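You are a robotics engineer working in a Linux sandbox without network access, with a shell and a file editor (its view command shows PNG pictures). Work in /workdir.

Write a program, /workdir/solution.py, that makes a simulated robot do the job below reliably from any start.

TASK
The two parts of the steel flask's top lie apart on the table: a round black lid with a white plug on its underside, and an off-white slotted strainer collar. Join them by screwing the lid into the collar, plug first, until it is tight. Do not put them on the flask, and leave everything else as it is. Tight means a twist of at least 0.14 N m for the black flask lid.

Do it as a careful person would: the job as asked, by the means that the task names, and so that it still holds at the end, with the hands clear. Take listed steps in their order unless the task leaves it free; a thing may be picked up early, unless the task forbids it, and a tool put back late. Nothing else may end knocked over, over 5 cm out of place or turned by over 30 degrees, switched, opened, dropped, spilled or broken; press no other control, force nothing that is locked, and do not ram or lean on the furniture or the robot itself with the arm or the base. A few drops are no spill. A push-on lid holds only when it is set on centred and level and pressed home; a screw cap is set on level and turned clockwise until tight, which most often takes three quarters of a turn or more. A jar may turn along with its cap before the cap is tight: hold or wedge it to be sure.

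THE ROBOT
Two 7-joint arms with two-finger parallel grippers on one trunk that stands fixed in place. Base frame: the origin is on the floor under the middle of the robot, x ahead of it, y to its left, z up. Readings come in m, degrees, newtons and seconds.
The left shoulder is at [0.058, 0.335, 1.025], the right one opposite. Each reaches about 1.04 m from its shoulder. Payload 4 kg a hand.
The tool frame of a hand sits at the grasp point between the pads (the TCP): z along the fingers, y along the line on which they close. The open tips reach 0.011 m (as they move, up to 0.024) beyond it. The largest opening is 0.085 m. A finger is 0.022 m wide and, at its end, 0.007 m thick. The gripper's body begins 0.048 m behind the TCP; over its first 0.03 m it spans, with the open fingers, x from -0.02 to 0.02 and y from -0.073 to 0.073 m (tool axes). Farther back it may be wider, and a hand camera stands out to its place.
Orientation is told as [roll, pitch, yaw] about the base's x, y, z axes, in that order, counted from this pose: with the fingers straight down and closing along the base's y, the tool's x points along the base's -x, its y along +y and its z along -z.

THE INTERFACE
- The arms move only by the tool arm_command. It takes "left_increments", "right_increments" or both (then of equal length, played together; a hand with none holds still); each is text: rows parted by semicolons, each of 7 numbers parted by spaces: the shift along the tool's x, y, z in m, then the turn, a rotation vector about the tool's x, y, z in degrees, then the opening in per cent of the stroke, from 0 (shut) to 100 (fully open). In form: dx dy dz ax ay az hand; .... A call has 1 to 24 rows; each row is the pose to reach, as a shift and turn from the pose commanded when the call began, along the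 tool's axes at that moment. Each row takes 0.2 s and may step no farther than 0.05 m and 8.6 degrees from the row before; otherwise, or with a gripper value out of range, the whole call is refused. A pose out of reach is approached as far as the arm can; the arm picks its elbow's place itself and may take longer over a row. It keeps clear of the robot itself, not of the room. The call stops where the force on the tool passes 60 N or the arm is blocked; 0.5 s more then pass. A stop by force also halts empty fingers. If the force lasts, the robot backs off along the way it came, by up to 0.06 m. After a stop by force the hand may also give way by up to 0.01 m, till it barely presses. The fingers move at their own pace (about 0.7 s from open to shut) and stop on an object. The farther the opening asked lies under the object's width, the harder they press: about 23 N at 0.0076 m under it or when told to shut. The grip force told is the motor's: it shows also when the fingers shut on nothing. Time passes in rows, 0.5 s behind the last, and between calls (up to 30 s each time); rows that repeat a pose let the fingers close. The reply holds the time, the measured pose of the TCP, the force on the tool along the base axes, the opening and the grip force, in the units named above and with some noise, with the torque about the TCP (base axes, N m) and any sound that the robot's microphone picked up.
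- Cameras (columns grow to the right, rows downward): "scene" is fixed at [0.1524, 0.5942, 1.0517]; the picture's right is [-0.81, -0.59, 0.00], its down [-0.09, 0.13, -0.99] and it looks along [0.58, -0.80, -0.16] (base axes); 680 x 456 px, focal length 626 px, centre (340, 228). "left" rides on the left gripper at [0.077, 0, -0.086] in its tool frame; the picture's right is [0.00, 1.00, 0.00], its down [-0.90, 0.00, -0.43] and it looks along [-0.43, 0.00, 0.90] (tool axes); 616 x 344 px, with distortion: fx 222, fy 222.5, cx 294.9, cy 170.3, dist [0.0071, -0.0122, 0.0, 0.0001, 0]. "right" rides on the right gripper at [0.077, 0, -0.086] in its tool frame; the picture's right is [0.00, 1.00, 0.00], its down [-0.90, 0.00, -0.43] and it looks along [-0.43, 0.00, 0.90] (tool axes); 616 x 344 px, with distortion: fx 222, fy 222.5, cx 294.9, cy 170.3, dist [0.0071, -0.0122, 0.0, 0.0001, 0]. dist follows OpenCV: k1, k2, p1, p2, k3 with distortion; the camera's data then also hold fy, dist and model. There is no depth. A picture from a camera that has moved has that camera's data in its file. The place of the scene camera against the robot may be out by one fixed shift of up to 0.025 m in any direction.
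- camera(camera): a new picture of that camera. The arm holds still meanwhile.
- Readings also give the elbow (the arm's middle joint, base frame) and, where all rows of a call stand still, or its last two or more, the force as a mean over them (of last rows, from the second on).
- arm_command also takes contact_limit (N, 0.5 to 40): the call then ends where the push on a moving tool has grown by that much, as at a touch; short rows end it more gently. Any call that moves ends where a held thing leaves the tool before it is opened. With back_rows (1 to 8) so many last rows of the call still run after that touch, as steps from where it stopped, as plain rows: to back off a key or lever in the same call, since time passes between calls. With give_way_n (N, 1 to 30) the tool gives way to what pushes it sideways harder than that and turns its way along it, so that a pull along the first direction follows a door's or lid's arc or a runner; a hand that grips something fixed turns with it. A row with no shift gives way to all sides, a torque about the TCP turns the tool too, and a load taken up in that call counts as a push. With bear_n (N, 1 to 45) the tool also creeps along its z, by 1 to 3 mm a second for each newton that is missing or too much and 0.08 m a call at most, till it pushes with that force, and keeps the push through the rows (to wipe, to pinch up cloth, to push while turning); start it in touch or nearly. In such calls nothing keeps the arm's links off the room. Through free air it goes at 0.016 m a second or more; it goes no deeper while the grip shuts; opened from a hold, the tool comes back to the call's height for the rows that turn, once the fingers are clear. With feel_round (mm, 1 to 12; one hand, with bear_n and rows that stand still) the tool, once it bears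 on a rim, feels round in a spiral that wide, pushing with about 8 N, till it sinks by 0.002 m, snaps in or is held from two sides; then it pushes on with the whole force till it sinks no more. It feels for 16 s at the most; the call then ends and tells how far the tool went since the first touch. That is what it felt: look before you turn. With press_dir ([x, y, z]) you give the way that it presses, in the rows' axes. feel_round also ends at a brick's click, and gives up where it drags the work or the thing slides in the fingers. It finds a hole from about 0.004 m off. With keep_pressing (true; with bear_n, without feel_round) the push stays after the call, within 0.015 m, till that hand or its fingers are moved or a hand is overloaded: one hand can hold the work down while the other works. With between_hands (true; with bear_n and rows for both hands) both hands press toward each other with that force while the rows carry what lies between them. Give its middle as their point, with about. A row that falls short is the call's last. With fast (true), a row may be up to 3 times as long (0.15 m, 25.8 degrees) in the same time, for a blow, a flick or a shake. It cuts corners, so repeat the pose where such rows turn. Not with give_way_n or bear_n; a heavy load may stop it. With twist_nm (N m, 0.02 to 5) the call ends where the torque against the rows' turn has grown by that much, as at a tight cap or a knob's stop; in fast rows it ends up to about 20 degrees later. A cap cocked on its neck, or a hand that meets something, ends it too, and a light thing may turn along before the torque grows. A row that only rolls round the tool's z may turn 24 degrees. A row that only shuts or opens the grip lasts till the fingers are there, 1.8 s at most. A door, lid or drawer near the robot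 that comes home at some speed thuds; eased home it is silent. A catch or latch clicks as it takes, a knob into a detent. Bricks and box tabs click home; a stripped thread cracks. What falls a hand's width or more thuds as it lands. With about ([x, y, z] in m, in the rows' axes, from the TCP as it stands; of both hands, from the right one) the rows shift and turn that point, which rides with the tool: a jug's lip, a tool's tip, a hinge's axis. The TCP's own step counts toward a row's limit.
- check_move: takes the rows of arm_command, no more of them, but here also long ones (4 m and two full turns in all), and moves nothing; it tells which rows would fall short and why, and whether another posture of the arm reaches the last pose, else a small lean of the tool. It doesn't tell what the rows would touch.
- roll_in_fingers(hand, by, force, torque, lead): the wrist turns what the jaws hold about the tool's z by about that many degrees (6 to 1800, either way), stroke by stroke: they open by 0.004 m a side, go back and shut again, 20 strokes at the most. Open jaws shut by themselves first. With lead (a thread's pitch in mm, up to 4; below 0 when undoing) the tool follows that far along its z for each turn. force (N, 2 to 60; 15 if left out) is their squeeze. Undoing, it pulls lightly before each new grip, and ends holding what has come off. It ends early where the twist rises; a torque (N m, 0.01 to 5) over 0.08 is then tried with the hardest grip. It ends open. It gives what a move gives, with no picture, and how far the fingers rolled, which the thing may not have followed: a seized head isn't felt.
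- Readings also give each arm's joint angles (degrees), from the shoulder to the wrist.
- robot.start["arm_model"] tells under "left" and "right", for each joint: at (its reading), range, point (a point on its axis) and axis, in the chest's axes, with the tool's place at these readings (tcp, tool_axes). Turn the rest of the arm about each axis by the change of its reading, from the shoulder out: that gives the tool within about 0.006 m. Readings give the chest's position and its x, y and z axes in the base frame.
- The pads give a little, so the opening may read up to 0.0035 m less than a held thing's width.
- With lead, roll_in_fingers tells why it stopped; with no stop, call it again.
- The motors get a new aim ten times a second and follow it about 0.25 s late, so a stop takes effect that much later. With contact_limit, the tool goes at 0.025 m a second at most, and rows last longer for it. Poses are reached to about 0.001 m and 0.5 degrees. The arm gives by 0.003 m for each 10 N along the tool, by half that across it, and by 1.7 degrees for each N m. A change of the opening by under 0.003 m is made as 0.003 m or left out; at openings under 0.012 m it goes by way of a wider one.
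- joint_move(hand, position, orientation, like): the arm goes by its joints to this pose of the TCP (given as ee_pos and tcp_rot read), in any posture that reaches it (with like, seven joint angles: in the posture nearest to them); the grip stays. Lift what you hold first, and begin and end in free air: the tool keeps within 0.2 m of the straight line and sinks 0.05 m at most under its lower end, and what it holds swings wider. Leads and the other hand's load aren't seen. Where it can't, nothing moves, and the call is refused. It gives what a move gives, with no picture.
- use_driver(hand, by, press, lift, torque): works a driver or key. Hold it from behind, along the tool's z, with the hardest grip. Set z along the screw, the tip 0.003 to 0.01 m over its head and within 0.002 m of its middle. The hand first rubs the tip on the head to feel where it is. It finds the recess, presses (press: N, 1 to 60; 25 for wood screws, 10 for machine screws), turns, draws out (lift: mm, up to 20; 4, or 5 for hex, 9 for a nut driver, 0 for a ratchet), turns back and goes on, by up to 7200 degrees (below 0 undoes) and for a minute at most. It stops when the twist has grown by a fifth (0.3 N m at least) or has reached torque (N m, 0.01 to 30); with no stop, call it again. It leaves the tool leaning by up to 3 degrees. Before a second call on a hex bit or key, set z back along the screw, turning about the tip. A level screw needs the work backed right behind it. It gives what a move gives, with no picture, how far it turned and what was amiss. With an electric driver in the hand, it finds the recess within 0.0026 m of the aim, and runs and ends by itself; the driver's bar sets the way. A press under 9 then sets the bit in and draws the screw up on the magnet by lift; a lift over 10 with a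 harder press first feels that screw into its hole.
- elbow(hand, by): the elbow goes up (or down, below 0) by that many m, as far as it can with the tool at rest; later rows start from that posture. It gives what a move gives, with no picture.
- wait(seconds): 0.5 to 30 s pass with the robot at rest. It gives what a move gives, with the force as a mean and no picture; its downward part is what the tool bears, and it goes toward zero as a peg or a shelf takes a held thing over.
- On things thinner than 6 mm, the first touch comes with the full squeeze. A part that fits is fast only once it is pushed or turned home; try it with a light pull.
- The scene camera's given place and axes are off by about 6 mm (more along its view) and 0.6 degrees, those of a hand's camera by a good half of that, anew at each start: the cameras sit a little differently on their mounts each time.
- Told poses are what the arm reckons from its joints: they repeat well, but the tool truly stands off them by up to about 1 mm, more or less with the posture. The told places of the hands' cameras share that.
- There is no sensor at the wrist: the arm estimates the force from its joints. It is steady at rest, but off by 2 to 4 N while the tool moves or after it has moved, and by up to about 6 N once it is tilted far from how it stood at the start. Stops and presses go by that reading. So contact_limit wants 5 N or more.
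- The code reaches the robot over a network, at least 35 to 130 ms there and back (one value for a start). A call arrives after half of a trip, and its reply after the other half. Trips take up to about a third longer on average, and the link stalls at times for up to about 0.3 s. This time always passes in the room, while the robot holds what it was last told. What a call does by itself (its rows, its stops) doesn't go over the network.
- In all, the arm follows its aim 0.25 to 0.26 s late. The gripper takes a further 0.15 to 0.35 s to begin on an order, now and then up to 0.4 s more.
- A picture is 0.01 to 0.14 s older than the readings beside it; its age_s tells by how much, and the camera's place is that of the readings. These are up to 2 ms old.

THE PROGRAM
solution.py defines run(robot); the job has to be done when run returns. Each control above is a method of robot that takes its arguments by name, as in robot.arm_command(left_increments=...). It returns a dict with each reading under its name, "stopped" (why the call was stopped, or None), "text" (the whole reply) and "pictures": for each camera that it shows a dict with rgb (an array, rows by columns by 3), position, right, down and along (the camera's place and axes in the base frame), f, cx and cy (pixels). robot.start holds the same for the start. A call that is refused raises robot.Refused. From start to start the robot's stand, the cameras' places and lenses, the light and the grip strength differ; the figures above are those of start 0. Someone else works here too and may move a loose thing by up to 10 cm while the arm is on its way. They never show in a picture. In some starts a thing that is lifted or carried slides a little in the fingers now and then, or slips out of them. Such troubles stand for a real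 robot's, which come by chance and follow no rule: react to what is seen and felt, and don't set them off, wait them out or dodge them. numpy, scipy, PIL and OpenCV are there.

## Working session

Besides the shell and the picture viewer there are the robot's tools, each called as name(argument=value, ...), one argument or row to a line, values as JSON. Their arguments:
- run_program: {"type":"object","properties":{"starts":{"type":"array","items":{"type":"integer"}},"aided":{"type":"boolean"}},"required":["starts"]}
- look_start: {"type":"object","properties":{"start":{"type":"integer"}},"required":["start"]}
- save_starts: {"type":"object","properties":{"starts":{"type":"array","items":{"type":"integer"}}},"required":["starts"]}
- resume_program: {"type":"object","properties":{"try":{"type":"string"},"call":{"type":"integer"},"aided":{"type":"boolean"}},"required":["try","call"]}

Start 0 reads:
t: 0.0
left_ee_pos: [0.5701, 0.2603, 0.9688]
left_tcp_rot: [0.0, 0.0, -0.1]
left_contact_force: [0.0, 0.0, 0.0]
left_ft_torque: [0.0, 0.0, 0.0]
left_opening: 0.0853
left_finger_force: 0.0
left_joint angles: [-17.8, 39.4, -47.3, 77.2, 28.8, 75.7, 150.2]
left_elbow: [0.3079, 0.4179, 1.3531]
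right_ee_pos: [0.4409, -0.13, 1.0394]
right_tcp_rot: [0.0, 0.0, 0.0]
right_contact_force: [0.0, 0.0, 0.0]
right_ft_torque: [0.0, 0.0, 0.0]
right_opening: 0.0853
right_finger_force: 0.1
right_joint angles: [2.5, 21.2, -36.0, 86.0, 12.6, 76.9, 140.5]
right_elbow: [0.209, -0.3301, 1.4179]
chest position: [-0.0001, 0.0001, 1.0248]
chest axes: [[1.0, 0.0, 0.0], [0.0, 1.0, 0.0], [0.0, 0.0, 1.0]]
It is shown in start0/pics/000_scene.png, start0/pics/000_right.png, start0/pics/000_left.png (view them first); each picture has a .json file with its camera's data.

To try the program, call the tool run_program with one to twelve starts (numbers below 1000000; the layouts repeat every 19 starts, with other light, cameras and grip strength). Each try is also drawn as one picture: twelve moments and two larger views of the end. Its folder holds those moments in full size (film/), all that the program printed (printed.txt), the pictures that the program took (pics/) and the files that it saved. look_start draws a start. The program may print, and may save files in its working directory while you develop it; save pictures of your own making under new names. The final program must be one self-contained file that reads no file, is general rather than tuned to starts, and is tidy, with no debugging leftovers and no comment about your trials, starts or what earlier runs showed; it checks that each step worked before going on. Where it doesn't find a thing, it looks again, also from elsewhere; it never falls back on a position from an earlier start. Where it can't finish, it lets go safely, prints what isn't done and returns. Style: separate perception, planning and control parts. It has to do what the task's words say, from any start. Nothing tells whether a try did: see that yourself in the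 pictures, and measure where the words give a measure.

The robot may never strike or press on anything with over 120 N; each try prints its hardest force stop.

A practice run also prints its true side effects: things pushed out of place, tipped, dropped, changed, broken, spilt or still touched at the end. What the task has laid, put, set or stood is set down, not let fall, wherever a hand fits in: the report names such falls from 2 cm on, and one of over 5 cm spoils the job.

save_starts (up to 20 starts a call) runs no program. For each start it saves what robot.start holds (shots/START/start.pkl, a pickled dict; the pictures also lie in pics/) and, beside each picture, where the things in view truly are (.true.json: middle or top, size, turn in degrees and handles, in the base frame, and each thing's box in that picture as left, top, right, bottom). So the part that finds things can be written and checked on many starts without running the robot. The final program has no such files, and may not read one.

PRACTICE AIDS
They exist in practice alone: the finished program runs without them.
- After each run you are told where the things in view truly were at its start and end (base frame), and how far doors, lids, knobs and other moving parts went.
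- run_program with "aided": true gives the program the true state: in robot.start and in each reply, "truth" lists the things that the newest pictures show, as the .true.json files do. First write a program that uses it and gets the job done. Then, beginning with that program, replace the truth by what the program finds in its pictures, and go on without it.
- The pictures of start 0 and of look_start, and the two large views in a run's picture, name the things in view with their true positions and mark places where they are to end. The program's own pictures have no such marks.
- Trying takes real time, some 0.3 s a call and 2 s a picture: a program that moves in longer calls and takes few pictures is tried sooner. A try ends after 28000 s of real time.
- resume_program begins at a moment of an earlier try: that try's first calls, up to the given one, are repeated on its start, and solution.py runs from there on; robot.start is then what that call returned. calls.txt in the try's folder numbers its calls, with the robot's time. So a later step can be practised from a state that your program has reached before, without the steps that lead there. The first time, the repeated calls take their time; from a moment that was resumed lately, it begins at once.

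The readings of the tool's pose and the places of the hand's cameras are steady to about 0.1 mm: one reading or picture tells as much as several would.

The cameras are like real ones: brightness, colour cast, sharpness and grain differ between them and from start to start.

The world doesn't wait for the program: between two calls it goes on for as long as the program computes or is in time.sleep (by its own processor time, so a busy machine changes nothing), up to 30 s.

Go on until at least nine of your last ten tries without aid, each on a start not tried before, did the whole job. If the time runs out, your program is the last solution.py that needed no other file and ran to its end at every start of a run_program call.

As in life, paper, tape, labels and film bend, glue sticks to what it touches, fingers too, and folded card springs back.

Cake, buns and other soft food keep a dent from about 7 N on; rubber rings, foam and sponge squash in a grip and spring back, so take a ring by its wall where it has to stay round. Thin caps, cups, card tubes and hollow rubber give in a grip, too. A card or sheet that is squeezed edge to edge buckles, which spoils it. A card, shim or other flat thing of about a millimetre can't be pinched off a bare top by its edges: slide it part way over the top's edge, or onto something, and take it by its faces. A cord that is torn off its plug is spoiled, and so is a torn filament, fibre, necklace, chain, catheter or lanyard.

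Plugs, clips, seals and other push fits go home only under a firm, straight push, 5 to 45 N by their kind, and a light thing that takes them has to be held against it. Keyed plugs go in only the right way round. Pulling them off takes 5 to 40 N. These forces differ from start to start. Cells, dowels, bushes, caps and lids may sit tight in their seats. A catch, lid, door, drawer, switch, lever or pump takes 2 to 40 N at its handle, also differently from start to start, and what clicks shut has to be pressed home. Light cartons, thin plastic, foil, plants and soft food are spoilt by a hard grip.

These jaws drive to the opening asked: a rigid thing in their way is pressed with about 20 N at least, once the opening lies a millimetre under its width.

```bash
cd /workdir; ls -laR . | head -50; cat start0/pics/*.json; nproc; python3 -c "import cv2, scipy, numpy; print(cv2.__version__, scipy.__version__, numpy.__version__)"
```

```text
.:
total 16
drwxr-xr-x  4 agent agent 4096 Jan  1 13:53 .
drwxr-xr-x 22 root  root  4096 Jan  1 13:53 ..
drwxr-xr-x  2 agent agent 4096 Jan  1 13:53 pics
drwxr-xr-x  3 agent agent 4096 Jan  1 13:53 start0

./pics:
total 8
drwxr-xr-x 2 agent agent 4096 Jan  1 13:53 .
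drwxr-xr-x 4 agent agent 4096 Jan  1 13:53 ..

./start0:
total 12
drwxr-xr-x 3 agent agent 4096 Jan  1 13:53 .
drwxr-xr-x 4 agent agent 4096 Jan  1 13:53 ..
drwxr-xr-x 2 agent agent 4096 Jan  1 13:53 pics

./start0/pics:
total 1040
drwxr-xr-x 2 agent agent   4096 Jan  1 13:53 .
drwxr-xr-x 3 agent agent   4096 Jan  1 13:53 ..
-rw-r--r-- 1 agent agent    267 Jan  1  1970 000_left.json
-rw-r--r-- 1 agent agent 322697 Jan  1  1970 000_left.png
-rw-r--r-- 1 agent agent    270 Jan  1  1970 000_right.json
-rw-r--r-- 1 agent agent 290633 Jan  1  1970 000_right.png
-rw-r--r-- 1 agent agent    195 Jan  1  1970 000_scene.json
-rw-r--r-- 1 agent agent 429447 Jan  1  1970 000_scene.png
{"position": [0.4934, 0.2599, 1.0548], "right": [0.0021, 1.0, 0.0006], "down": [0.9028, -0.0022, 0.43], "along": [0.43, -0.0004, -0.9028], "f": 222.0, "cx": 294.9, "cy": 170.3, "fy": 222.5, "dist": [0.0071, -0.0122, 0.0, 0.0001, 0], "model": "radial", "age_s": 0.034}{"position": [0.3641, -0.1299, 1.1244], "right": [0.0009, 1.0, -0.0003], "down": [0.903, -0.0007, 0.4297], "along": [0.4297, -0.0006, -0.903], "f": 222.0, "cx": 294.9, "cy": 170.3, "fy": 222.5, "dist": [0.0071, -0.0122, 0.0, 0.0001, 0], "model": "radial", "age_s": 0.03}{"position": [0.1524, 0.5942, 1.0517], "right": [-0.806, -0.5918, 0.0], "down": [-0.0947, 0.129, -0.9871], "along": [0.5842, -0.7957, -0.16], "f": 626.4, "cx": 340.0, "cy": 228.0, "age_s": 0.102}2
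4.12.0 1.16.1 2.3.5
```

View /workdir/start0/pics/000_scene.png

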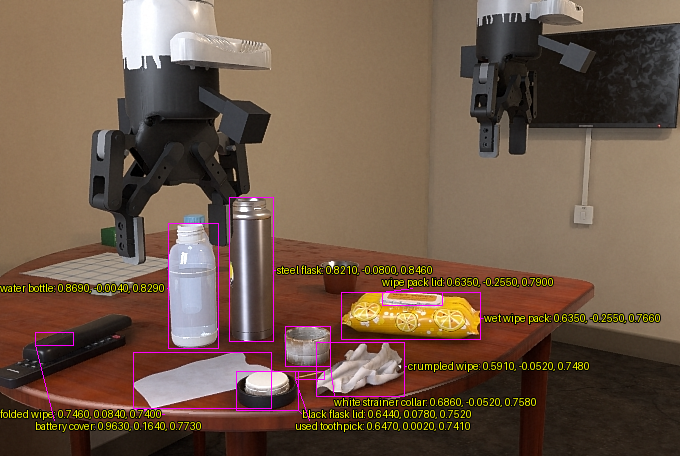

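View /workdir/start0/pics/000_right.png

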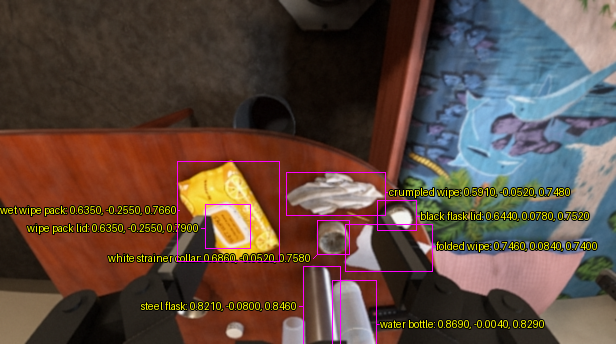

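View /workdir/start0/pics/000_left.png

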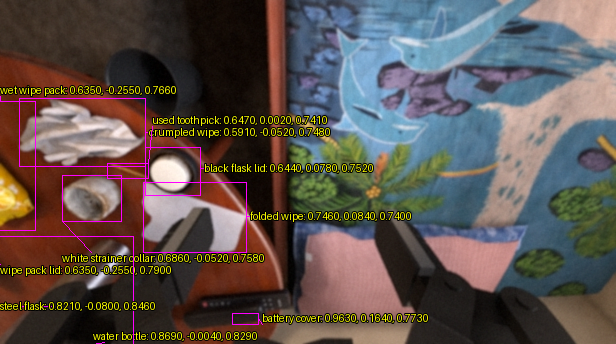

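save_starts(
  starts=[0,1,2,3,4,5,6,7,8,9,10,11,12,13,14,15,16,17,18],
)

```text
shots/0: start.pkl, pics/000_scene.true.json, pics/000_right.true.json, pics/000_left.true.json
shots/1: start.pkl, pics/000_scene.true.json, pics/000_right.true.json, pics/000_left.true.json
shots/2: start.pkl, pics/000_scene.true.json, pics/000_right.true.json, pics/000_left.true.json
shots/3: start.pkl, pics/000_scene.true.json, pics/000_right.true.json, pics/000_left.true.json
shots/4: start.pkl, pics/000_scene.true.json, pics/000_right.true.json, pics/000_left.true.json
shots/5: start.pkl, pics/000_scene.true.json, pics/000_right.true.json, pics/000_left.true.json
shots/6: start.pkl, pics/000_scene.true.json, pics/000_right.true.json, pics/000_left.true.json
shots/7: start.pkl, pics/000_scene.true.json, pics/000_right.true.json, pics/000_left.true.json
shots/8: start.pkl, pics/000_scene.true.json, pics/000_right.true.json, pics/000_left.true.json
shots/9: start.pkl, pics/000_scene.true.json, pics/000_right.true.json, pics/000_left.true.json
shots/10: start.pkl, pics/000_scene.true.json, pics/000_right.true.json, pics/000_left.true.json
shots/11: start.pkl, pics/000_scene.true.json, pics/000_right.true.json, pics/000_left.true.json
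shots/12: start.pkl, pics/000_scene.true.json, pics/000_right.true.json, pics/000_left.true.json
shots/13: start.pkl, pics/000_scene.true.json, pics/000_right.true.json, pics/000_left.true.json
shots/14: start.pkl, pics/000_scene.true.json, pics/000_right.true.json, pics/000_left.true.json
shots/15: start.pkl, pics/000_scene.true.json, pics/000_right.true.json, pics/000_left.true.json
shots/16: start.pkl, pics/000_scene.true.json, pics/000_right.true.json, pics/000_left.true.json
shots/17: start.pkl, pics/000_scene.true.json, pics/000_right.true.json, pics/000_left.true.json
shots/18: start.pkl, pics/000_scene.true.json, pics/000_right.true.json, pics/000_left.true.json
```

```bash
cd /workdir; ls shots/0 shots/0/pics; cat shots/0/pics/000_scene.true.json; echo; python3 -c "
import pickle
s=pickle.load(open('shots/0/start.pkl','rb'))
for k,v in s.items():
    if k=='pictures':
        for c,p in v.items(): print(c,{a:(b if a!='rgb' else b.shape) for a,b in p.items()})
    else: print(k,':',v)
"
```

```text
shots/0:
pics
start.pkl

shots/0/pics:
000_left.json
000_left.png
000_left.true.json
000_right.json
000_right.png
000_right.true.json
000_scene.json
000_scene.png
000_scene.true.json
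{"time_s": 0.0, "things": [{"name": "white strainer collar", "centre": [0.686, -0.052, 0.758], "size": [0.064, 0.062, 0.037], "yaw": -90.0, "tilt": 180, "foot_top_z": [0.74, 0.777], "box": [285, 326, 330, 366]}, {"name": "black flask lid", "centre": [0.644, 0.078, 0.752], "size": [0.073, 0.073, 0.025], "yaw": -90.0, "tilt": 180, "foot_top_z": [0.74, 0.765], "box": [236, 371, 298, 410]}, {"name": "folded wipe", "centre": [0.746, 0.084, 0.74], "corners": [[0.811, 0.148, 0.74], [0.732, 0.179, 0.74], [0.668, 0.022, 0.74], [0.778, -0.014, 0.74]], "top_z": 0.741, "own_corners": [[0.811, 0.148, 0.74], [0.778, -0.014, 0.74], [0.72, 0.008, 0.74], [0.805, 0.144, 0.741]], "lies_open": 0.63, "box": [133, 352, 271, 408]}, {"name": "crumpled wipe", "centre": [0.591, -0.052, 0.748], "corners": [[0.618, 0.009, 0.749], [0.591, 0.048, 0.748], [0.54, -0.071, 0.75], [0.599, -0.149, 0.74]], "top_z": 0.763, "own_corners": [[0.568, 0.014, 0.745], [0.54, -0.071, 0.75], [0.613, -0.13, 0.749], [0.606, 0.031, 0.743]], "lies_open": 0.51, "box": [316, 342, 404, 396]}, {"name": "wipe pack lid", "centre": [0.635, -0.255, 0.79], "handles": [[0.623, -0.225, 0.79]], "moves": "turns", "axis": [0.93, 0.37, 0.0], "pivot": [0.645, -0.281, 0.789], "now": -0.0, "shut_open": [0.0, 150.0], "box": [382, 292, 442, 305]}, {"name": "used toothpick", "centre": [0.647, 0.002, 0.741], "size": [0.065, 0.002, 0.002], "yaw": -114.0, "tilt": 0, "foot_top_z": [0.74, 0.742], "box": [295, 371, 324, 379]}, {"name": "wet wipe pack", "centre": [0.635, -0.255, 0.766], "size": [0.216, 0.118, 0.051], "yaw": -158.0, "tilt": 0, "foot_top_z": [0.74, 0.791], "box": [341, 292, 480, 339]}, {"name": "water bottle", "centre": [0.869, -0.004, 0.829], "size": [0.069, 0.067, 0.179], "yaw": -90.0, "tilt": 0, "foot_top_z": [0.74, 0.919], "box":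 [168, 223, 218, 348]}, {"name": "steel flask", "centre": [0.821, -0.08, 0.846], "size": [0.064, 0.064, 0.213], "yaw": 150.0, "tilt": 0, "foot_top_z": [0.74, 0.953], "box": [229, 197, 273, 341]}, {"name": "battery cover", "centre": [0.963, 0.164, 0.773], "size": [0.048, 0.024, 0.002], "yaw": -75.0, "tilt": 180, "foot_top_z": [0.772, 0.774], "box": [35, 332, 73, 345]}]}
stopped : None
text : t: 0.0
left_ee_pos: [0.5701, 0.2603, 0.9688]
left_tcp_rot: [0.0, 0.0, -0.1]
left_contact_force: [0.0, 0.0, 0.0]
left_ft_torque: [0.0, 0.0, 0.0]
left_opening: 0.0853
left_finger_force: 0.0
left_joint angles: [-17.8, 39.4, -47.3, 77.2, 28.8, 75.7, 150.2]
left_elbow: [0.3079, 0.4179, 1.3531]
right_ee_pos: [0.4409, -0.13, 1.0394]
right_tcp_rot: [0.0, 0.0, 0.0]
right_contact_force: [0.0, 0.0, 0.0]
right_ft_torque: [0.0, 0.0, 0.0]
right_opening: 0.0853
right_finger_force: 0.1
right_joint angles: [2.5, 21.2, -36.0, 86.0, 12.6, 76.9, 140.5]
right_elbow: [0.209, -0.3301, 1.4179]
chest position: [-0.0001, 0.0001, 1.0248]
chest axes: [[1.0, 0.0, 0.0], [0.0, 1.0, 0.0], [0.0, 0.0, 1.0]]
t : 0.0
left_ee_pos : [0.5701, 0.2603, 0.9688]
left_tcp_rot : [0.0, 0.0, -0.1]
left_contact_force : [0.0, 0.0, 0.0]
left_ft_torque : [0.0, 0.0, 0.0]
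left_opening : 0.0853
left_finger_force : 0.0
left_joint angles : [-17.8, 39.4, -47.3, 77.2, 28.8, 75.7, 150.2]
left_elbow : [0.3079, 0.4179, 1.3531]
right_ee_pos : [0.4409, -0.13, 1.0394]
right_tcp_rot : [0.0, 0.0, 0.0]
right_contact_force : [0.0, 0.0, 0.0]
right_ft_torque : [0.0, 0.0, 0.0]
right_opening : 0.0853
right_finger_force : 0.1
right_joint angles : [2.5, 21.2, -36.0, 86.0, 12.6, 76.9, 140.5]
right_elbow : [0.209, -0.3301, 1.4179]
chest position : [-0.0001, 0.0001, 1.0248]
chest axes : [[1.0, 0.0, 0.0], [0.0, 1.0, 0.0], [0.0, 0.0, 1.0]]
scene {'position': array([0.1524, 0.5942, 1.0517]), 'right': array([-0.806 , -0.5918,  0.    ]), 'down': array([-0.0947,  0.129 , -0.9871]), 'along': array([ 0.5842, -0.7957, -0.16  ]), 'f': 626.4, 'cx': 340.0, 'cy': 228.0, 'age_s': 0.102, 'rgb': (456, 680, 3)}
right {'position': array([ 0.3641, -0.1299,  1.1244]), 'right': array([ 9.e-04,  1.e+00, -3.e-04]), 'down': array([ 9.030e-01, -7.000e-04,  4.297e-01]), 'along': array([ 4.297e-01, -6.000e-04, -9.030e-01]), 'f': 222.0, 'cx': 294.9, 'cy': 170.3, 'fy': 222.5, 'dist': array([ 0.0071, -0.0122,  0.    ,  0.0001,  0.    ]), 'model': 'radial', 'age_s': 0.03, 'rgb': (344, 616, 3)}
left {'position': array([0.4934, 0.2599, 1.0548]), 'right': array([2.1e-03, 1.0e+00, 6.0e-04]), 'down': array([ 0.9028, -0.0022,  0.43  ]), 'along': array([ 4.300e-01, -4.000e-04, -9.028e-01]), 'f': 222.0, 'cx': 294.9, 'cy': 170.3, 'fy': 222.5, 'dist': array([ 0.0071, -0.0122,  0.    ,  0.0001,  0.    ]), 'model': 'radial', 'age_s': 0.034, 'rgb': (344, 616, 3)}
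arm_model : {'left': {'at': [-17.81, 39.36, -47.34, 77.17, 28.8, 75.69, 150.17], 'range': [[-175.0, 175.0], [-126.0, 126.0], [-175.0, 175.0], [2.0, 145.0], [-175.0, 175.0], [-117.0, 117.0], [-175.0, 175.0]], 'point': [[0.06, 0.33, -0.1284], [0.0584, 0.3351, 0.0], [0.1834, 0.382, 0.1627], [0.3083, 0.4176, 0.3283], [0.4812, 0.3116, 0.2797], [0.5701, 0.2603, 0.2535], [0.57, 0.2602, 0.0861]], 'axis': [[0.0, 0.0, -1.0], [-0.3059, 0.9521, 0.0], [0.6037, 0.194, 0.7732], [0.334, 0.8191, -0.4663], [0.8398, -0.4832, -0.2473], [0.4988, 0.8667, 0.0005], [0.0002, 0.0005, -1.0]], 'slides': [False, False, False, False, False, False, False], 'tcp': [0.5701, 0.2603, -0.056], 'tool_axes': [[-1.0, 0.0016, -0.0002], [0.0016, 1.0, 0.0005], [0.0002, 0.0005, -1.0]]}, 'right': {'at': [2.54, 21.21, -35.96, 85.95, 12.59, 76.95, 140.47], 'range': [[-175.0, 175.0], [-126.0, 126.0], [-175.0, 175.0], [2.0, 145.0], [-175.0, 175.0], [-117.0, 117.0], [-175.0, 175.0]], 'point': [[0.06, -0.33, -0.1284], [0.0602, -0.3354, 0.0], [0.1365, -0.3384, 0.1961], [0.2089, -0.33, 0.3936], [0.3618, -0.1958, 0.3478], [0.4413, -0.13, 0.3238], [0.4411, -0.1299, 0.1564]], 'axis': [[0.0, 0.0, 1.0], [-0.0444, 0.999, 0.0], [-0.3614, -0.0161, -0.9323], [-0.5828, 0.7844, 0.2124], [-0.7515, -0.6197, 0.2263], [-0.6361, 0.7716, 0.0002], [0.0004, 0.0002, 1.0]], 'slides': [False, False, False, False, False, False, False], 'tcp': [0.441, -0.13, 0.0143], 'tool_axes': [[-1.0, 0.0004, 0.0004], [0.0004, 1.0, -0.0002], [-0.0004, -0.0002, -1.0]]}}
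```

```bash
cd /workdir; cat > dump.py <<'E'
import pickle,json,sys
import numpy as np
for i in range(19):
    s=pickle.load(open(f'shots/{i}/start.pkl','rb'))
    print('==',i,s['left_ee_pos'],s['left_tcp_rot'],s['right_ee_pos'],s['right_tcp_rot'],s['chest position'], 'scene',s['pictures']['scene']['position'],s['pictures']['scene']['along'])
    th={}
    for c in ['scene','left','right']:
        for t in json.load(open(f'shots/{i}/pics/000_{c}.true.json'))['things']:
            th.setdefault(t['name'],[t,[]])[1].append(c[0])
    for n,(t,cs) in th.items():
        print('   ',n,t['centre'],t.get('size'),t.get('yaw'),t.get('tilt'),t.get('foot_top_z'),''.join(cs))
E
python3 dump.py
python3 -c "
from PIL import Image
for c,n in [('scene',3),('left',3),('right',3)]:
  for part in range(2):
    ims=[Image.open(f'shots/{i}/pics/000_{c}.png') for i in range(part*10,min(19,part*10+10))]
    w,h=ims[0].size
    M=Image.new('RGB',(w*3,h*4))
    for k,im in enumerate(ims): M.paste(im,(k%3*w,k//3*h))
    M.save(f'pics/m_{c}{part}.jpg',quality=90)
"
```

```text
== 0 [0.5701, 0.2603, 0.9688] [0.0, 0.0, -0.1] [0.4409, -0.13, 1.0394] [0.0, 0.0, 0.0] [-0.0001, 0.0001, 1.0248] scene [0.1524 0.5942 1.0517] [ 0.5842 -0.7957 -0.16  ]
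    white strainer collar [0.686, -0.052, 0.758] [0.064, 0.062, 0.037] -90.0 180 [0.74, 0.777] slr
    black flask lid [0.644, 0.078, 0.752] [0.073, 0.073, 0.025] -90.0 180 [0.74, 0.765] slr
    folded wipe [0.746, 0.084, 0.74] None None None None slr
    crumpled wipe [0.591, -0.052, 0.748] None None None None slr
    wipe pack lid [0.635, -0.255, 0.79] None None None None slr
    used toothpick [0.647, 0.002, 0.741] [0.065, 0.002, 0.002] -114.0 0 [0.74, 0.742] slr
    wet wipe pack [0.635, -0.255, 0.766] [0.216, 0.118, 0.051] -158.0 0 [0.74, 0.791] slr
    water bottle [0.869, -0.004, 0.829] [0.069, 0.067, 0.179] -90.0 0 [0.74, 0.919] slr
    steel flask [0.821, -0.08, 0.846] [0.064, 0.064, 0.213] 150.0 0 [0.74, 0.953] slr
    battery cover [0.963, 0.164, 0.773] [0.048, 0.024, 0.002] -75.0 180 [0.772, 0.774] slr
== 1 [0.518, 0.2959, 0.9565] [0.0, -0.1, 0.0] [0.5301, -0.1215, 0.9548] [0.1, -0.1, -0.1] [0.0, -0.0001, 1.0247] scene [1.0774 0.5037 1.1266] [-0.7335 -0.6034 -0.313 ]
    white strainer collar [0.736, -0.002, 0.758] [0.064, 0.062, 0.037] -90.0 180 [0.74, 0.777] slr
    wipe pack lid [0.685, -0.205, 0.79] None None None None slr
    crumpled wipe [0.641, -0.002, 0.748] None None None None slr
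    wet wipe pack [0.685, -0.206, 0.766] [0.216, 0.118, 0.051] -158.0 0 [0.74, 0.791] slr
    black flask lid [0.694, 0.128, 0.752] [0.073, 0.073, 0.025] -90.0 180 [0.74, 0.765] slr
    used toothpick [0.698, 0.052, 0.741] [0.065, 0.002, 0.002] -114.0 0 [0.74, 0.742] slr
    steel flask [0.871, -0.03, 0.846] [0.064, 0.064, 0.213] 150.0 0 [0.74, 0.953] slr
    folded wipe [0.796, 0.134, 0.74] None None None None slr
    water bottle [0.919, 0.045, 0.829] [0.069, 0.067, 0.179] -90.0 0 [0.74, 0.919] slr
== 2 [0.5448, 0.3098, 0.9657] [0.0, 0.0, 0.1] [0.5143, -0.1761, 1.0004] [0.0, 0.0, 0.0] [0.0001, -0.0, 1.0247] scene [ 0.9701 -0.5079  1.0442] [-0.617   0.751  -0.2351]
    white strainer collar [0.736, -0.052, 0.758] [0.064, 0.062, 0.037] -90.0 180 [0.74, 0.777] slr
    wipe pack lid [0.685, -0.255, 0.79] None None None None slr
    wet wipe pack [0.685, -0.255, 0.766] [0.216, 0.118, 0.051] -158.0 0 [0.74, 0.791] slr
    crumpled wipe [0.641, -0.052, 0.748] None None None None slr
    black flask lid [0.694, 0.078, 0.752] [0.073, 0.073, 0.025] -90.0 180 [0.74, 0.765] slr
    used toothpick [0.697, 0.002, 0.741] [0.065, 0.002, 0.002] -114.0 0 [0.74, 0.742] slr
    folded wipe [0.796, 0.084, 0.74] None None None None slr
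    steel flask [0.871, -0.08, 0.846] [0.064, 0.064, 0.213] 150.0 0 [0.74, 0.953] slr
== 3 [0.5142, 0.1744, 1.0314] [0.0, 0.1, 0.0] [0.5105, -0.1861, 0.9789] [0.0, 0.0, 0.0] [-0.0001, 0.0002, 1.0248] scene [1.1091 0.2835 1.0796] [-0.8671 -0.4178 -0.2714]
    white strainer collar [0.686, -0.052, 0.758] [0.064, 0.062, 0.037] -90.0 180 [0.74, 0.777] slr
    wipe pack lid [0.635, -0.255, 0.79] None None None None slr
    wet wipe pack [0.635, -0.256, 0.766] [0.216, 0.118, 0.051] -158.0 0 [0.74, 0.791] slr
    crumpled wipe [0.591, -0.052, 0.748] None None None None slr
    black flask lid [0.644, 0.078, 0.752] [0.073, 0.073, 0.025] -90.0 180 [0.74, 0.765] slr
    used toothpick [0.647, 0.002, 0.741] [0.065, 0.002, 0.002] -114.0 0 [0.74, 0.742] slr
    steel flask [0.821, -0.08, 0.846] [0.064, 0.064, 0.213] 150.0 0 [0.74, 0.953] slr
    folded wipe [0.746, 0.084, 0.74] None None None None slr
    water bottle [0.869, -0.005, 0.829] [0.069, 0.067, 0.179] -90.0 0 [0.74, 0.919] slr
== 4 [0.4833, 0.249, 1.0293] [-0.1, 0.1, 0.0] [0.4444, -0.1181, 1.0564] [0.0, 0.0, 0.0] [0.0001, 0.0, 1.0247] scene [ 1.227  -0.71    1.2593] [-0.6338  0.6877 -0.354 ]
    white strainer collar [0.736, -0.002, 0.758] [0.064, 0.062, 0.037] -90.0 180 [0.74, 0.777] slr
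    wipe pack lid [0.685, -0.205, 0.79] None None None None slr
    black flask lid [0.694, 0.128, 0.752] [0.073, 0.073, 0.025] -90.0 180 [0.74, 0.765] slr
    crumpled wipe [0.641, -0.002, 0.748] None None None None slr
    wet wipe pack [0.685, -0.205, 0.766] [0.216, 0.118, 0.051] -158.0 0 [0.74, 0.791] slr
    folded wipe [0.796, 0.134, 0.74] None None None None slr
== 5 [0.5117, 0.1841, 0.9828] [0.0, -0.1, 0.1] [0.4904, -0.2362, 1.0528] [0.1, -0.1, -0.2] [0.0001, 0.0001, 1.0249] scene [ 1.1077 -0.8446  1.3277] [-0.5176  0.7486 -0.4143]
    white strainer collar [0.736, -0.052, 0.758] [0.064, 0.062, 0.037] -90.0 180 [0.74, 0.777] slr
    black flask lid [0.694, 0.078, 0.752] [0.073, 0.073, 0.025] -90.0 180 [0.74, 0.765] slr
    wipe pack lid [0.685, -0.255, 0.79] None None None None slr
    wet wipe pack [0.685, -0.256, 0.766] [0.216, 0.118, 0.051] -158.0 0 [0.74, 0.791] slr
    crumpled wipe [0.641, -0.052, 0.748] None None None None slr
    folded wipe [0.796, 0.084, 0.74] None None None None slr
== 6 [0.4889, 0.2385, 1.0549] [0.0, -0.1, 0.0] [0.5562, -0.2879, 0.9755] [-0.1, 0.0, 0.1] [0.0001, -0.0, 1.0248] scene [0.9442 0.563  1.0848] [-0.5931 -0.7698 -0.2361]
    white strainer collar [0.686, -0.052, 0.758] [0.064, 0.062, 0.037] -90.0 180 [0.74, 0.777] slr
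    wipe pack lid [0.635, -0.255, 0.79] None None None None slr
    wet wipe pack [0.635, -0.256, 0.766] [0.216, 0.118, 0.051] -158.0 0 [0.74, 0.791] slr
    crumpled wipe [0.591, -0.052, 0.748] None None None None slr
    steel flask [0.821, -0.08, 0.846] [0.064, 0.064, 0.213] 150.0 0 [0.74, 0.953] slr
    black flask lid [0.644, 0.078, 0.752] [0.073, 0.073, 0.025] -90.0 180 [0.74, 0.765] slr
    used toothpick [0.647, 0.002, 0.741] [0.065, 0.002, 0.002] -114.0 0 [0.74, 0.742] slr
    steel cup [0.865, -0.373, 0.766] [0.074, 0.072, 0.052] -90.0 0 [0.74, 0.792] slr
    folded wipe [0.746, 0.084, 0.74] None None None None slr
== 7 [0.4827, 0.2507, 1.0096] [0.0, 0.0, 0.1] [0.522, -0.15, 0.9785] [0.0, -0.1, 0.0] [-0.0001, 0.0001, 1.0248] scene [ 0.9583 -0.4591  1.1785] [-0.5625  0.6992 -0.4412]
    white strainer collar [0.736, -0.002, 0.758] [0.064, 0.062, 0.037] -90.0 180 [0.74, 0.777] slr
    wipe pack lid [0.685, -0.205, 0.79] None None None None slr
    wet wipe pack [0.685, -0.206, 0.766] [0.216, 0.118, 0.051] -158.0 0 [0.74, 0.791] slr
    crumpled wipe [0.641, -0.002, 0.748] None None None None slr
    black flask lid [0.694, 0.128, 0.752] [0.073, 0.073, 0.025] -90.0 180 [0.74, 0.765] slr
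    used toothpick [0.698, 0.052, 0.741] [0.065, 0.002, 0.002] -114.0 0 [0.74, 0.742] slr
    steel flask [0.871, -0.03, 0.846] [0.064, 0.064, 0.213] 150.0 0 [0.74, 0.953] slr
    folded wipe [0.796, 0.134, 0.74] None None None None slr
== 8 [0.4812, 0.253, 1.055] [0.0, 0.0, 0.0] [0.5133, -0.1796, 0.9718] [0.0, -0.1, 0.0] [0.0, -0.0001, 1.0248] scene [ 0.9825 -0.5435  1.0528] [-0.6024  0.763  -0.2345]
    white strainer collar [0.736, -0.052, 0.758] [0.064, 0.062, 0.037] -90.0 180 [0.74, 0.777] slr
    wipe pack lid [0.685, -0.255, 0.79] None None None None slr
    wet wipe pack [0.685, -0.255, 0.766] [0.216, 0.118, 0.051] -158.0 0 [0.74, 0.791] slr
    crumpled wipe [0.641, -0.052, 0.748] None None None None slr
    black flask lid [0.694, 0.078, 0.752] [0.073, 0.073, 0.025] -90.0 180 [0.74, 0.765] slr
    steel flask [0.871, -0.08, 0.846] [0.064, 0.064, 0.213] 150.0 0 [0.74, 0.953] slr
== 9 [0.5183, 0.2584, 0.9566] [0.0, 0.0, 0.0] [0.5777, -0.2437, 0.958] [0.1, 0.0, 0.0] [-0.0001, -0.0, 1.025] scene [1.1372 0.2621 1.1485] [-0.8628 -0.3402 -0.374 ]
    white strainer collar [0.686, -0.052, 0.758] [0.064, 0.062, 0.037] -90.0 180 [0.74, 0.777] slr
    wipe pack lid [0.635, -0.255, 0.79] None None None None slr
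    wet wipe pack [0.635, -0.256, 0.766] [0.216, 0.118, 0.051] -158.0 0 [0.74, 0.791] slr
    crumpled wipe [0.591, -0.052, 0.748] None None None None slr
    black flask lid [0.644, 0.078, 0.752] [0.073, 0.073, 0.025] -90.0 180 [0.74, 0.765] slr
    steel flask [0.821, -0.08, 0.846] [0.064, 0.064, 0.213] 150.0 0 [0.74, 0.953] slr
    used toothpick [0.647, 0.002, 0.741] [0.065, 0.002, 0.002] -114.0 0 [0.74, 0.742] slr
    folded wipe [0.746, 0.084, 0.74] None None None None slr
    steel cup [0.865, -0.373, 0.766] [0.074, 0.072, 0.052] -90.0 0 [0.74, 0.792] slr
    water bottle [0.869, -0.005, 0.829] [0.069, 0.067, 0.179] -90.0 0 [0.74, 0.919] slr
== 10 [0.4555, 0.297, 1.0352] [0.0, -0.1, 0.0] [0.5163, -0.1689, 0.9606] [0.0, 0.0, 0.0] [0.0001, -0.0, 1.0248] scene [1.0259 0.603  1.1464] [-0.6466 -0.6942 -0.3163]
    white strainer collar [0.736, -0.002, 0.758] [0.064, 0.062, 0.037] -90.0 180 [0.74, 0.777] slr
    wipe pack lid [0.685, -0.205, 0.79] None None None None slr
    wet wipe pack [0.685, -0.206, 0.766] [0.216, 0.118, 0.051] -158.0 0 [0.74, 0.791] slr
    crumpled wipe [0.641, -0.002, 0.748] None None None None slr
    used toothpick [0.698, 0.052, 0.741] [0.065, 0.002, 0.002] -114.0 0 [0.74, 0.742] slr
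    steel flask [0.871, -0.03, 0.846] [0.064, 0.064, 0.213] 150.0 0 [0.74, 0.953] slr
    black flask lid [0.694, 0.128, 0.752] [0.073, 0.073, 0.025] -90.0 180 [0.74, 0.765] slr
== 11 [0.5025, 0.2061, 1.0504] [0.0, 0.0, 0.0] [0.484, -0.2468, 1.0575] [0.1, 0.0, -0.1] [-0.0001, -0.0001, 1.0247] scene [ 0.8756 -0.6462  1.1268] [-0.4556  0.8312 -0.3187]
    white strainer collar [0.736, -0.052, 0.758] [0.064, 0.062, 0.037] -90.0 180 [0.74, 0.777] slr
    wipe pack lid [0.685, -0.255, 0.79] None None None None slr
    wet wipe pack [0.685, -0.256, 0.766] [0.216, 0.118, 0.051] -158.0 0 [0.74, 0.791] slr
    black flask lid [0.694, 0.078, 0.752] [0.073, 0.073, 0.025] -90.0 180 [0.74, 0.765] slr
    crumpled wipe [0.641, -0.052, 0.748] None None None None slr
    used toothpick [0.697, 0.002, 0.741] [0.065, 0.002, 0.002] -114.0 0 [0.74, 0.742] slr
    folded wipe [0.796, 0.084, 0.74] None None None None slr
== 12 [0.5063, 0.1974, 1.0122] [0.0, 0.0, 0.0] [0.5135, -0.1772, 0.9712] [0.0, 0.0, 0.0] [-0.0001, -0.0, 1.0248] scene [ 0.9902 -0.5046  1.0268] [-0.6423  0.7395 -0.2012]
    white strainer collar [0.736, -0.052, 0.758] [0.064, 0.062, 0.037] -90.0 180 [0.74, 0.777] slr
    wipe pack lid [0.685, -0.255, 0.79] None None None None slr
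    wet wipe pack [0.685, -0.255, 0.766] [0.216, 0.118, 0.051] -158.0 0 [0.74, 0.791] slr
    crumpled wipe [0.641, -0.052, 0.748] None None None None slr
    black flask lid [0.694, 0.078, 0.752] [0.073, 0.073, 0.025] -90.0 180 [0.74, 0.765] slr
    steel flask [0.871, -0.08, 0.846] [0.064, 0.064, 0.213] 150.0 0 [0.74, 0.953] slr
    folded wipe [0.796, 0.084, 0.74] None None None None slr
== 13 [0.5118, 0.2681, 1.0068] [0.0, 0.0, 0.1] [0.5022, -0.2057, 1.0553] [0.1, 0.0, 0.0] [-0.0, 0.0, 1.0248] scene [0.8934 0.6627 1.0762] [-0.4455 -0.8707 -0.2086]
    white strainer collar [0.736, -0.052, 0.758] [0.064, 0.062, 0.037] -90.0 180 [0.74, 0.777] slr
    wipe pack lid [0.685, -0.255, 0.79] None None None None slr
    wet wipe pack [0.685, -0.256, 0.766] [0.216, 0.118, 0.051] -158.0 0 [0.74, 0.791] slr
    black flask lid [0.694, 0.078, 0.752] [0.073, 0.073, 0.025] -90.0 180 [0.74, 0.765] slr
    crumpled wipe [0.641, -0.052, 0.748] None None None None slr
    used toothpick [0.697, 0.002, 0.741] [0.065, 0.002, 0.002] -114.0 0 [0.74, 0.742] slr
    folded wipe [0.796, 0.084, 0.74] None None None None slr
== 14 [0.507, 0.1959, 1.0114] [0.0, 0.0, 0.0] [0.5, -0.214, 1.0122] [0.0, -0.1, -0.2] [0.0, -0.0001, 1.0249] scene [1.1562 0.2866 1.154 ] [-0.8402 -0.3784 -0.3884]
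    white strainer collar [0.736, -0.052, 0.758] [0.064, 0.062, 0.037] -90.0 180 [0.74, 0.777] slr
    wipe pack lid [0.685, -0.255, 0.79] None None None None slr
    wet wipe pack [0.685, -0.256, 0.766] [0.216, 0.118, 0.051] -158.0 0 [0.74, 0.791] slr
    crumpled wipe [0.641, -0.052, 0.748] None None None None slr
    black flask lid [0.694, 0.078, 0.752] [0.073, 0.073, 0.025] -90.0 180 [0.74, 0.765] slr
    used toothpick [0.697, 0.002, 0.741] [0.065, 0.002, 0.002] -114.0 0 [0.74, 0.742] slr
    folded wipe [0.796, 0.084, 0.74] None None None None slr
    steel flask [0.871, -0.08, 0.846] [0.064, 0.064, 0.213] 150.0 0 [0.74, 0.953] slr
== 15 [0.5627, 0.2778, 0.9698] [0.0, -0.1, 0.0] [0.5064, -0.198, 1.0411] [0.1, -0.1, -0.2] [-0.0001, 0.0001, 1.0248] scene [ 1.0615 -0.4264  1.1865] [-0.6952  0.5542 -0.4578]
    white strainer collar [0.736, -0.052, 0.758] [0.064, 0.062, 0.037] -90.0 180 [0.74, 0.777] slr
    wipe pack lid [0.685, -0.255, 0.79] None None None None slr
    black flask lid [0.694, 0.078, 0.752] [0.073, 0.073, 0.025] -90.0 180 [0.74, 0.765] slr
    wet wipe pack [0.685, -0.256, 0.766] [0.216, 0.118, 0.051] -158.0 0 [0.74, 0.791] slr
    crumpled wipe [0.641, -0.052, 0.748] None None None None slr
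    folded wipe [0.796, 0.084, 0.74] None None None None slr
    used toothpick [0.697, 0.002, 0.741] [0.065, 0.002, 0.002] -114.0 0 [0.74, 0.742] slr
    steel flask [0.871, -0.08, 0.846] [0.064, 0.064, 0.213] 150.0 0 [0.74, 0.953] slr
== 16 [0.5388, 0.2937, 0.9635] [0.0, 0.0, -0.1] [0.5082, -0.1917, 1.0146] [0.0, 0.0, 0.0] [0.0002, 0.0, 1.0248] scene [0.9383 0.6464 1.0697] [-0.5052 -0.8392 -0.2013]
    white strainer collar [0.736, -0.052, 0.758] [0.064, 0.062, 0.037] -90.0 180 [0.74, 0.777] slr
    wipe pack lid [0.685, -0.255, 0.79] None None None None slr
    wet wipe pack [0.685, -0.255, 0.766] [0.216, 0.118, 0.051] -158.0 0 [0.74, 0.791] slr
    crumpled wipe [0.641, -0.052, 0.748] None None None None slr
    black flask lid [0.694, 0.078, 0.752] [0.073, 0.073, 0.025] -90.0 180 [0.74, 0.765] slr
    used toothpick [0.697, 0.002, 0.741] [0.065, 0.002, 0.002] -114.0 0 [0.74, 0.742] slr
    folded wipe [0.796, 0.084, 0.74] None None None None slr
    steel flask [0.871, -0.08, 0.846] [0.064, 0.064, 0.213] 150.0 0 [0.74, 0.953] slr
== 17 [0.5148, 0.1747, 0.9602] [0.0, 0.0, 0.0] [0.519, -0.1602, 0.9877] [0.0, 0.0, 0.0] [0.0, 0.0001, 1.0248] scene [1.1648 0.2348 1.1572] [-0.8553 -0.3216 -0.4063]
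    white strainer collar [0.736, -0.052, 0.758] [0.064, 0.062, 0.037] -90.0 180 [0.74, 0.777] slr
    wipe pack lid [0.685, -0.255, 0.79] None None None None slr
    crumpled wipe [0.641, -0.052, 0.748] None None None None slr
    black flask lid [0.694, 0.078, 0.752] [0.073, 0.073, 0.025] -90.0 180 [0.74, 0.765] slr
    wet wipe pack [0.685, -0.255, 0.766] [0.216, 0.118, 0.051] -158.0 0 [0.74, 0.791] slr
    used toothpick [0.697, 0.002, 0.741] [0.065, 0.002, 0.002] -114.0 0 [0.74, 0.742] slr
    folded wipe [0.796, 0.084, 0.74] None None None None slr
    steel flask [0.871, -0.08, 0.846] [0.064, 0.064, 0.213] 150.0 0 [0.74, 0.953] slr
== 18 [0.487, 0.2409, 1.053] [-0.1, 0.0, 0.0] [0.5005, -0.2125, 1.0576] [0.1, 0.0, -0.1] [-0.0, -0.0001, 1.0248] scene [0.1193 0.5127 1.0553] [ 0.6399 -0.7504 -0.1657]
    white strainer collar [0.736, -0.052, 0.758] [0.064, 0.062, 0.037] -90.0 180 [0.74, 0.777] slr
    wipe pack lid [0.685, -0.255, 0.79] None None None None slr
    wet wipe pack [0.685, -0.256, 0.766] [0.216, 0.118, 0.051] -158.0 0 [0.74, 0.791] slr
    crumpled wipe [0.641, -0.052, 0.748] None None None None slr
    black flask lid [0.694, 0.078, 0.752] [0.073, 0.073, 0.025] -90.0 180 [0.74, 0.765] slr
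    used toothpick [0.697, 0.002, 0.741] [0.065, 0.002, 0.002] -114.0 0 [0.74, 0.742] slr
```

View /workdir/pics/m_scene0.jpg

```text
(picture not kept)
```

View /workdir/pics/m_left0.jpg

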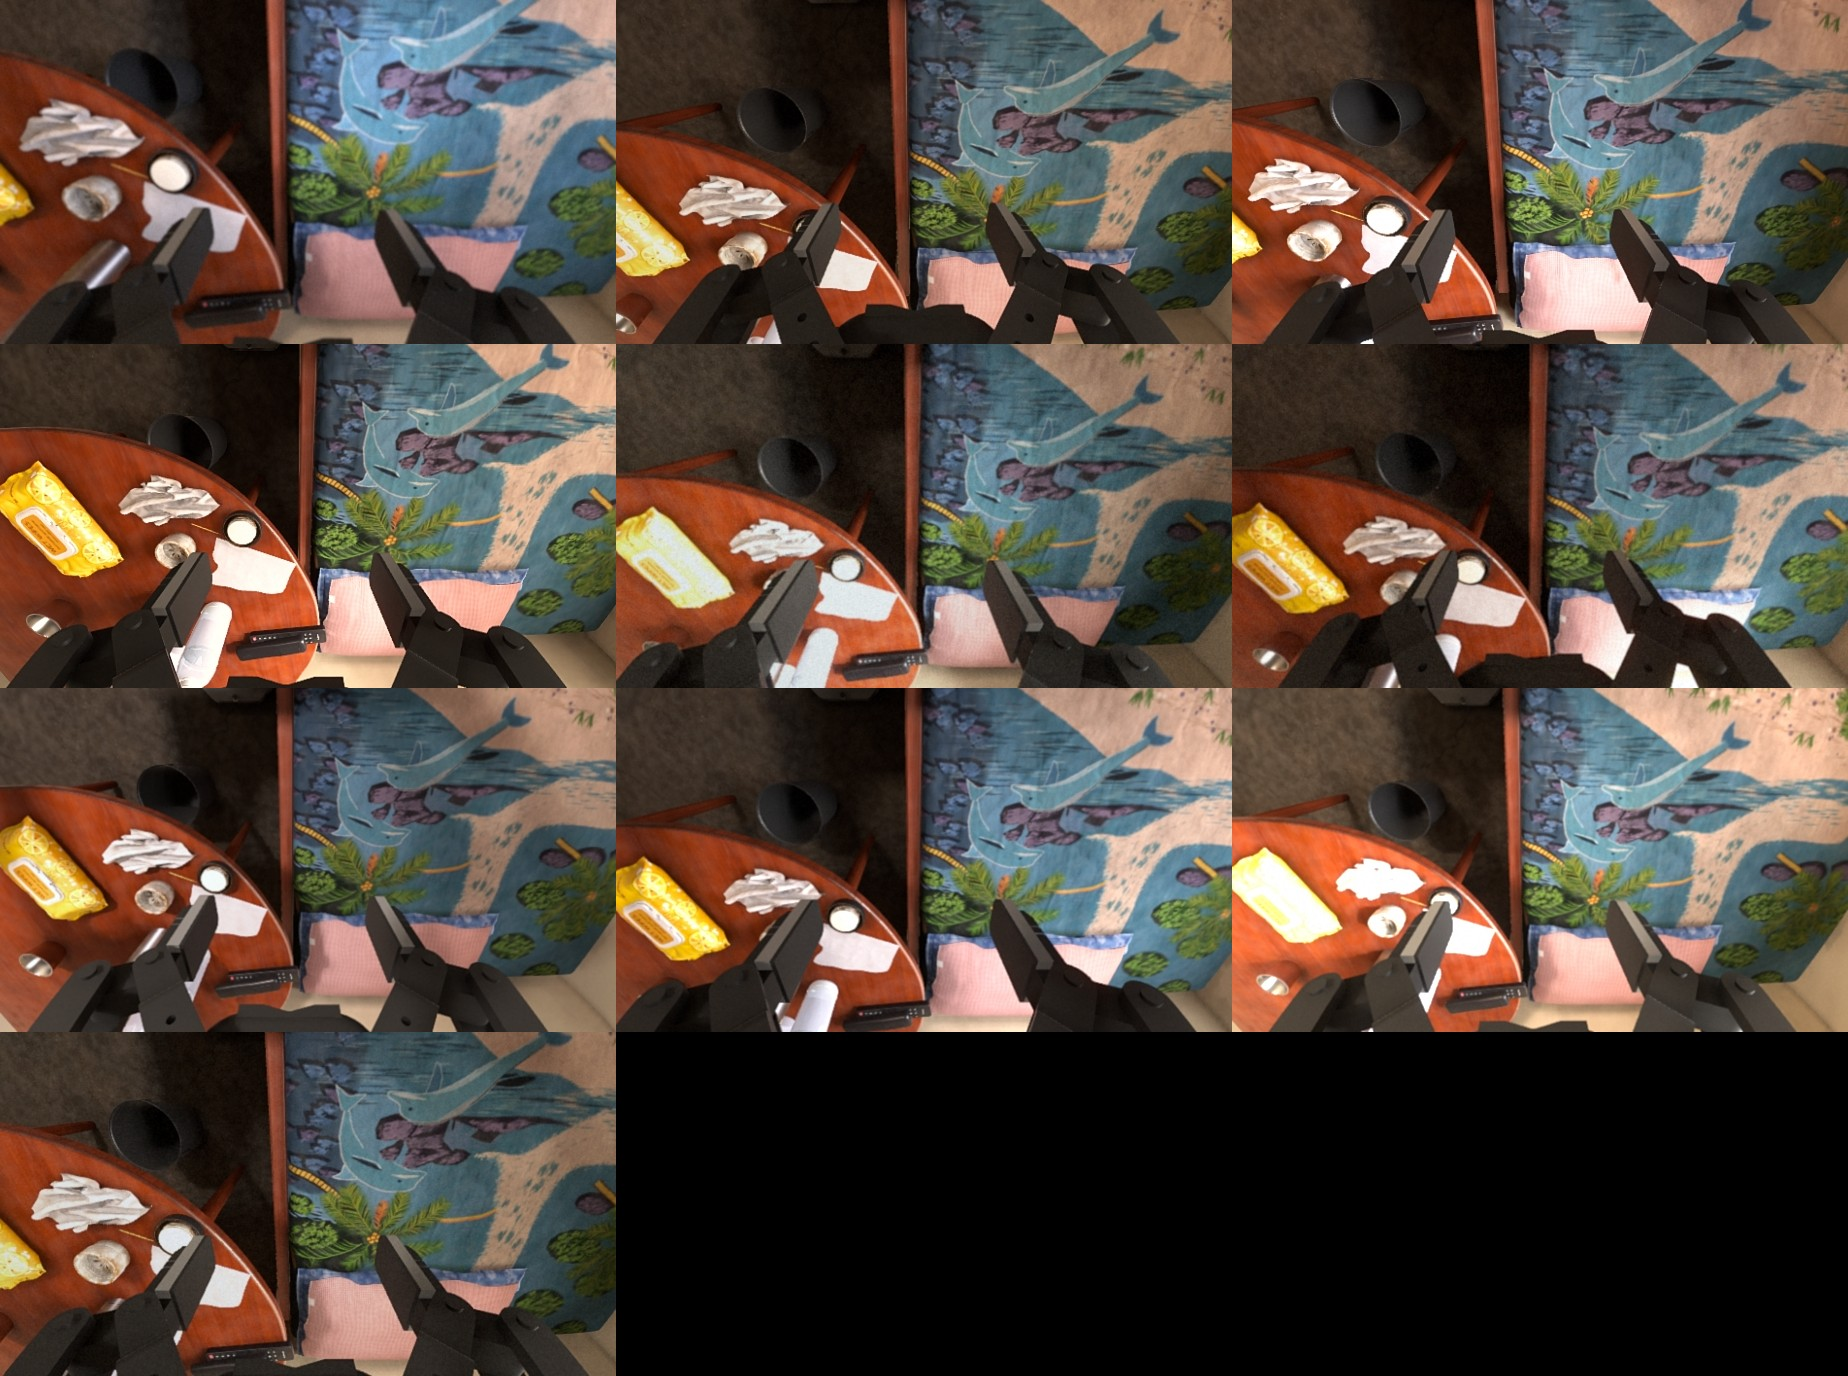

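```bash
cd /workdir; python3 -c "
from PIL import Image
import json
M=Image.new('RGB',(1600,1200))
k=0
for i in [0,1,2,3,7,9,14,17,15,6,12,18]:
    im=Image.open(f'shots/{i}/pics/000_scene.png')
    for t in json.load(open(f'shots/{i}/pics/000_scene.true.json'))['things']:
        if t['name'] in('white strainer collar',):
            b=t['box']; cx=(b[0]+b[2])/2; cy=(b[1]+b[3])/2; r=50
            M.paste(im.crop((cx-r,cy-r,cx+r,cy+r)).resize((400,400),Image.LANCZOS),(k%4*400,k//4*400)); k+=1
M.save('pics/z.jpg',quality=92)
M=Image.new('RGB',(1600,800))
k=0
for i in [0,1,2,3,7,9,14,17]:
    im=Image.open(f'shots/{i}/pics/000_scene.png')
    for t in json.load(open(f'shots/{i}/pics/000_scene.true.json'))['things']:
        if t['name'] in('black flask lid',):
            b=t['box']; cx=(b[0]+b[2])/2; cy=(b[1]+b[3])/2; r=50
            M.paste(im.crop((cx-r,cy-r,cx+r,cy+r)).resize((400,400),Image.LANCZOS),(k%4*400,k//4*400)); k+=1
M.save('pics/z2.jpg',quality=92)
"
```

```text
(no output)
```

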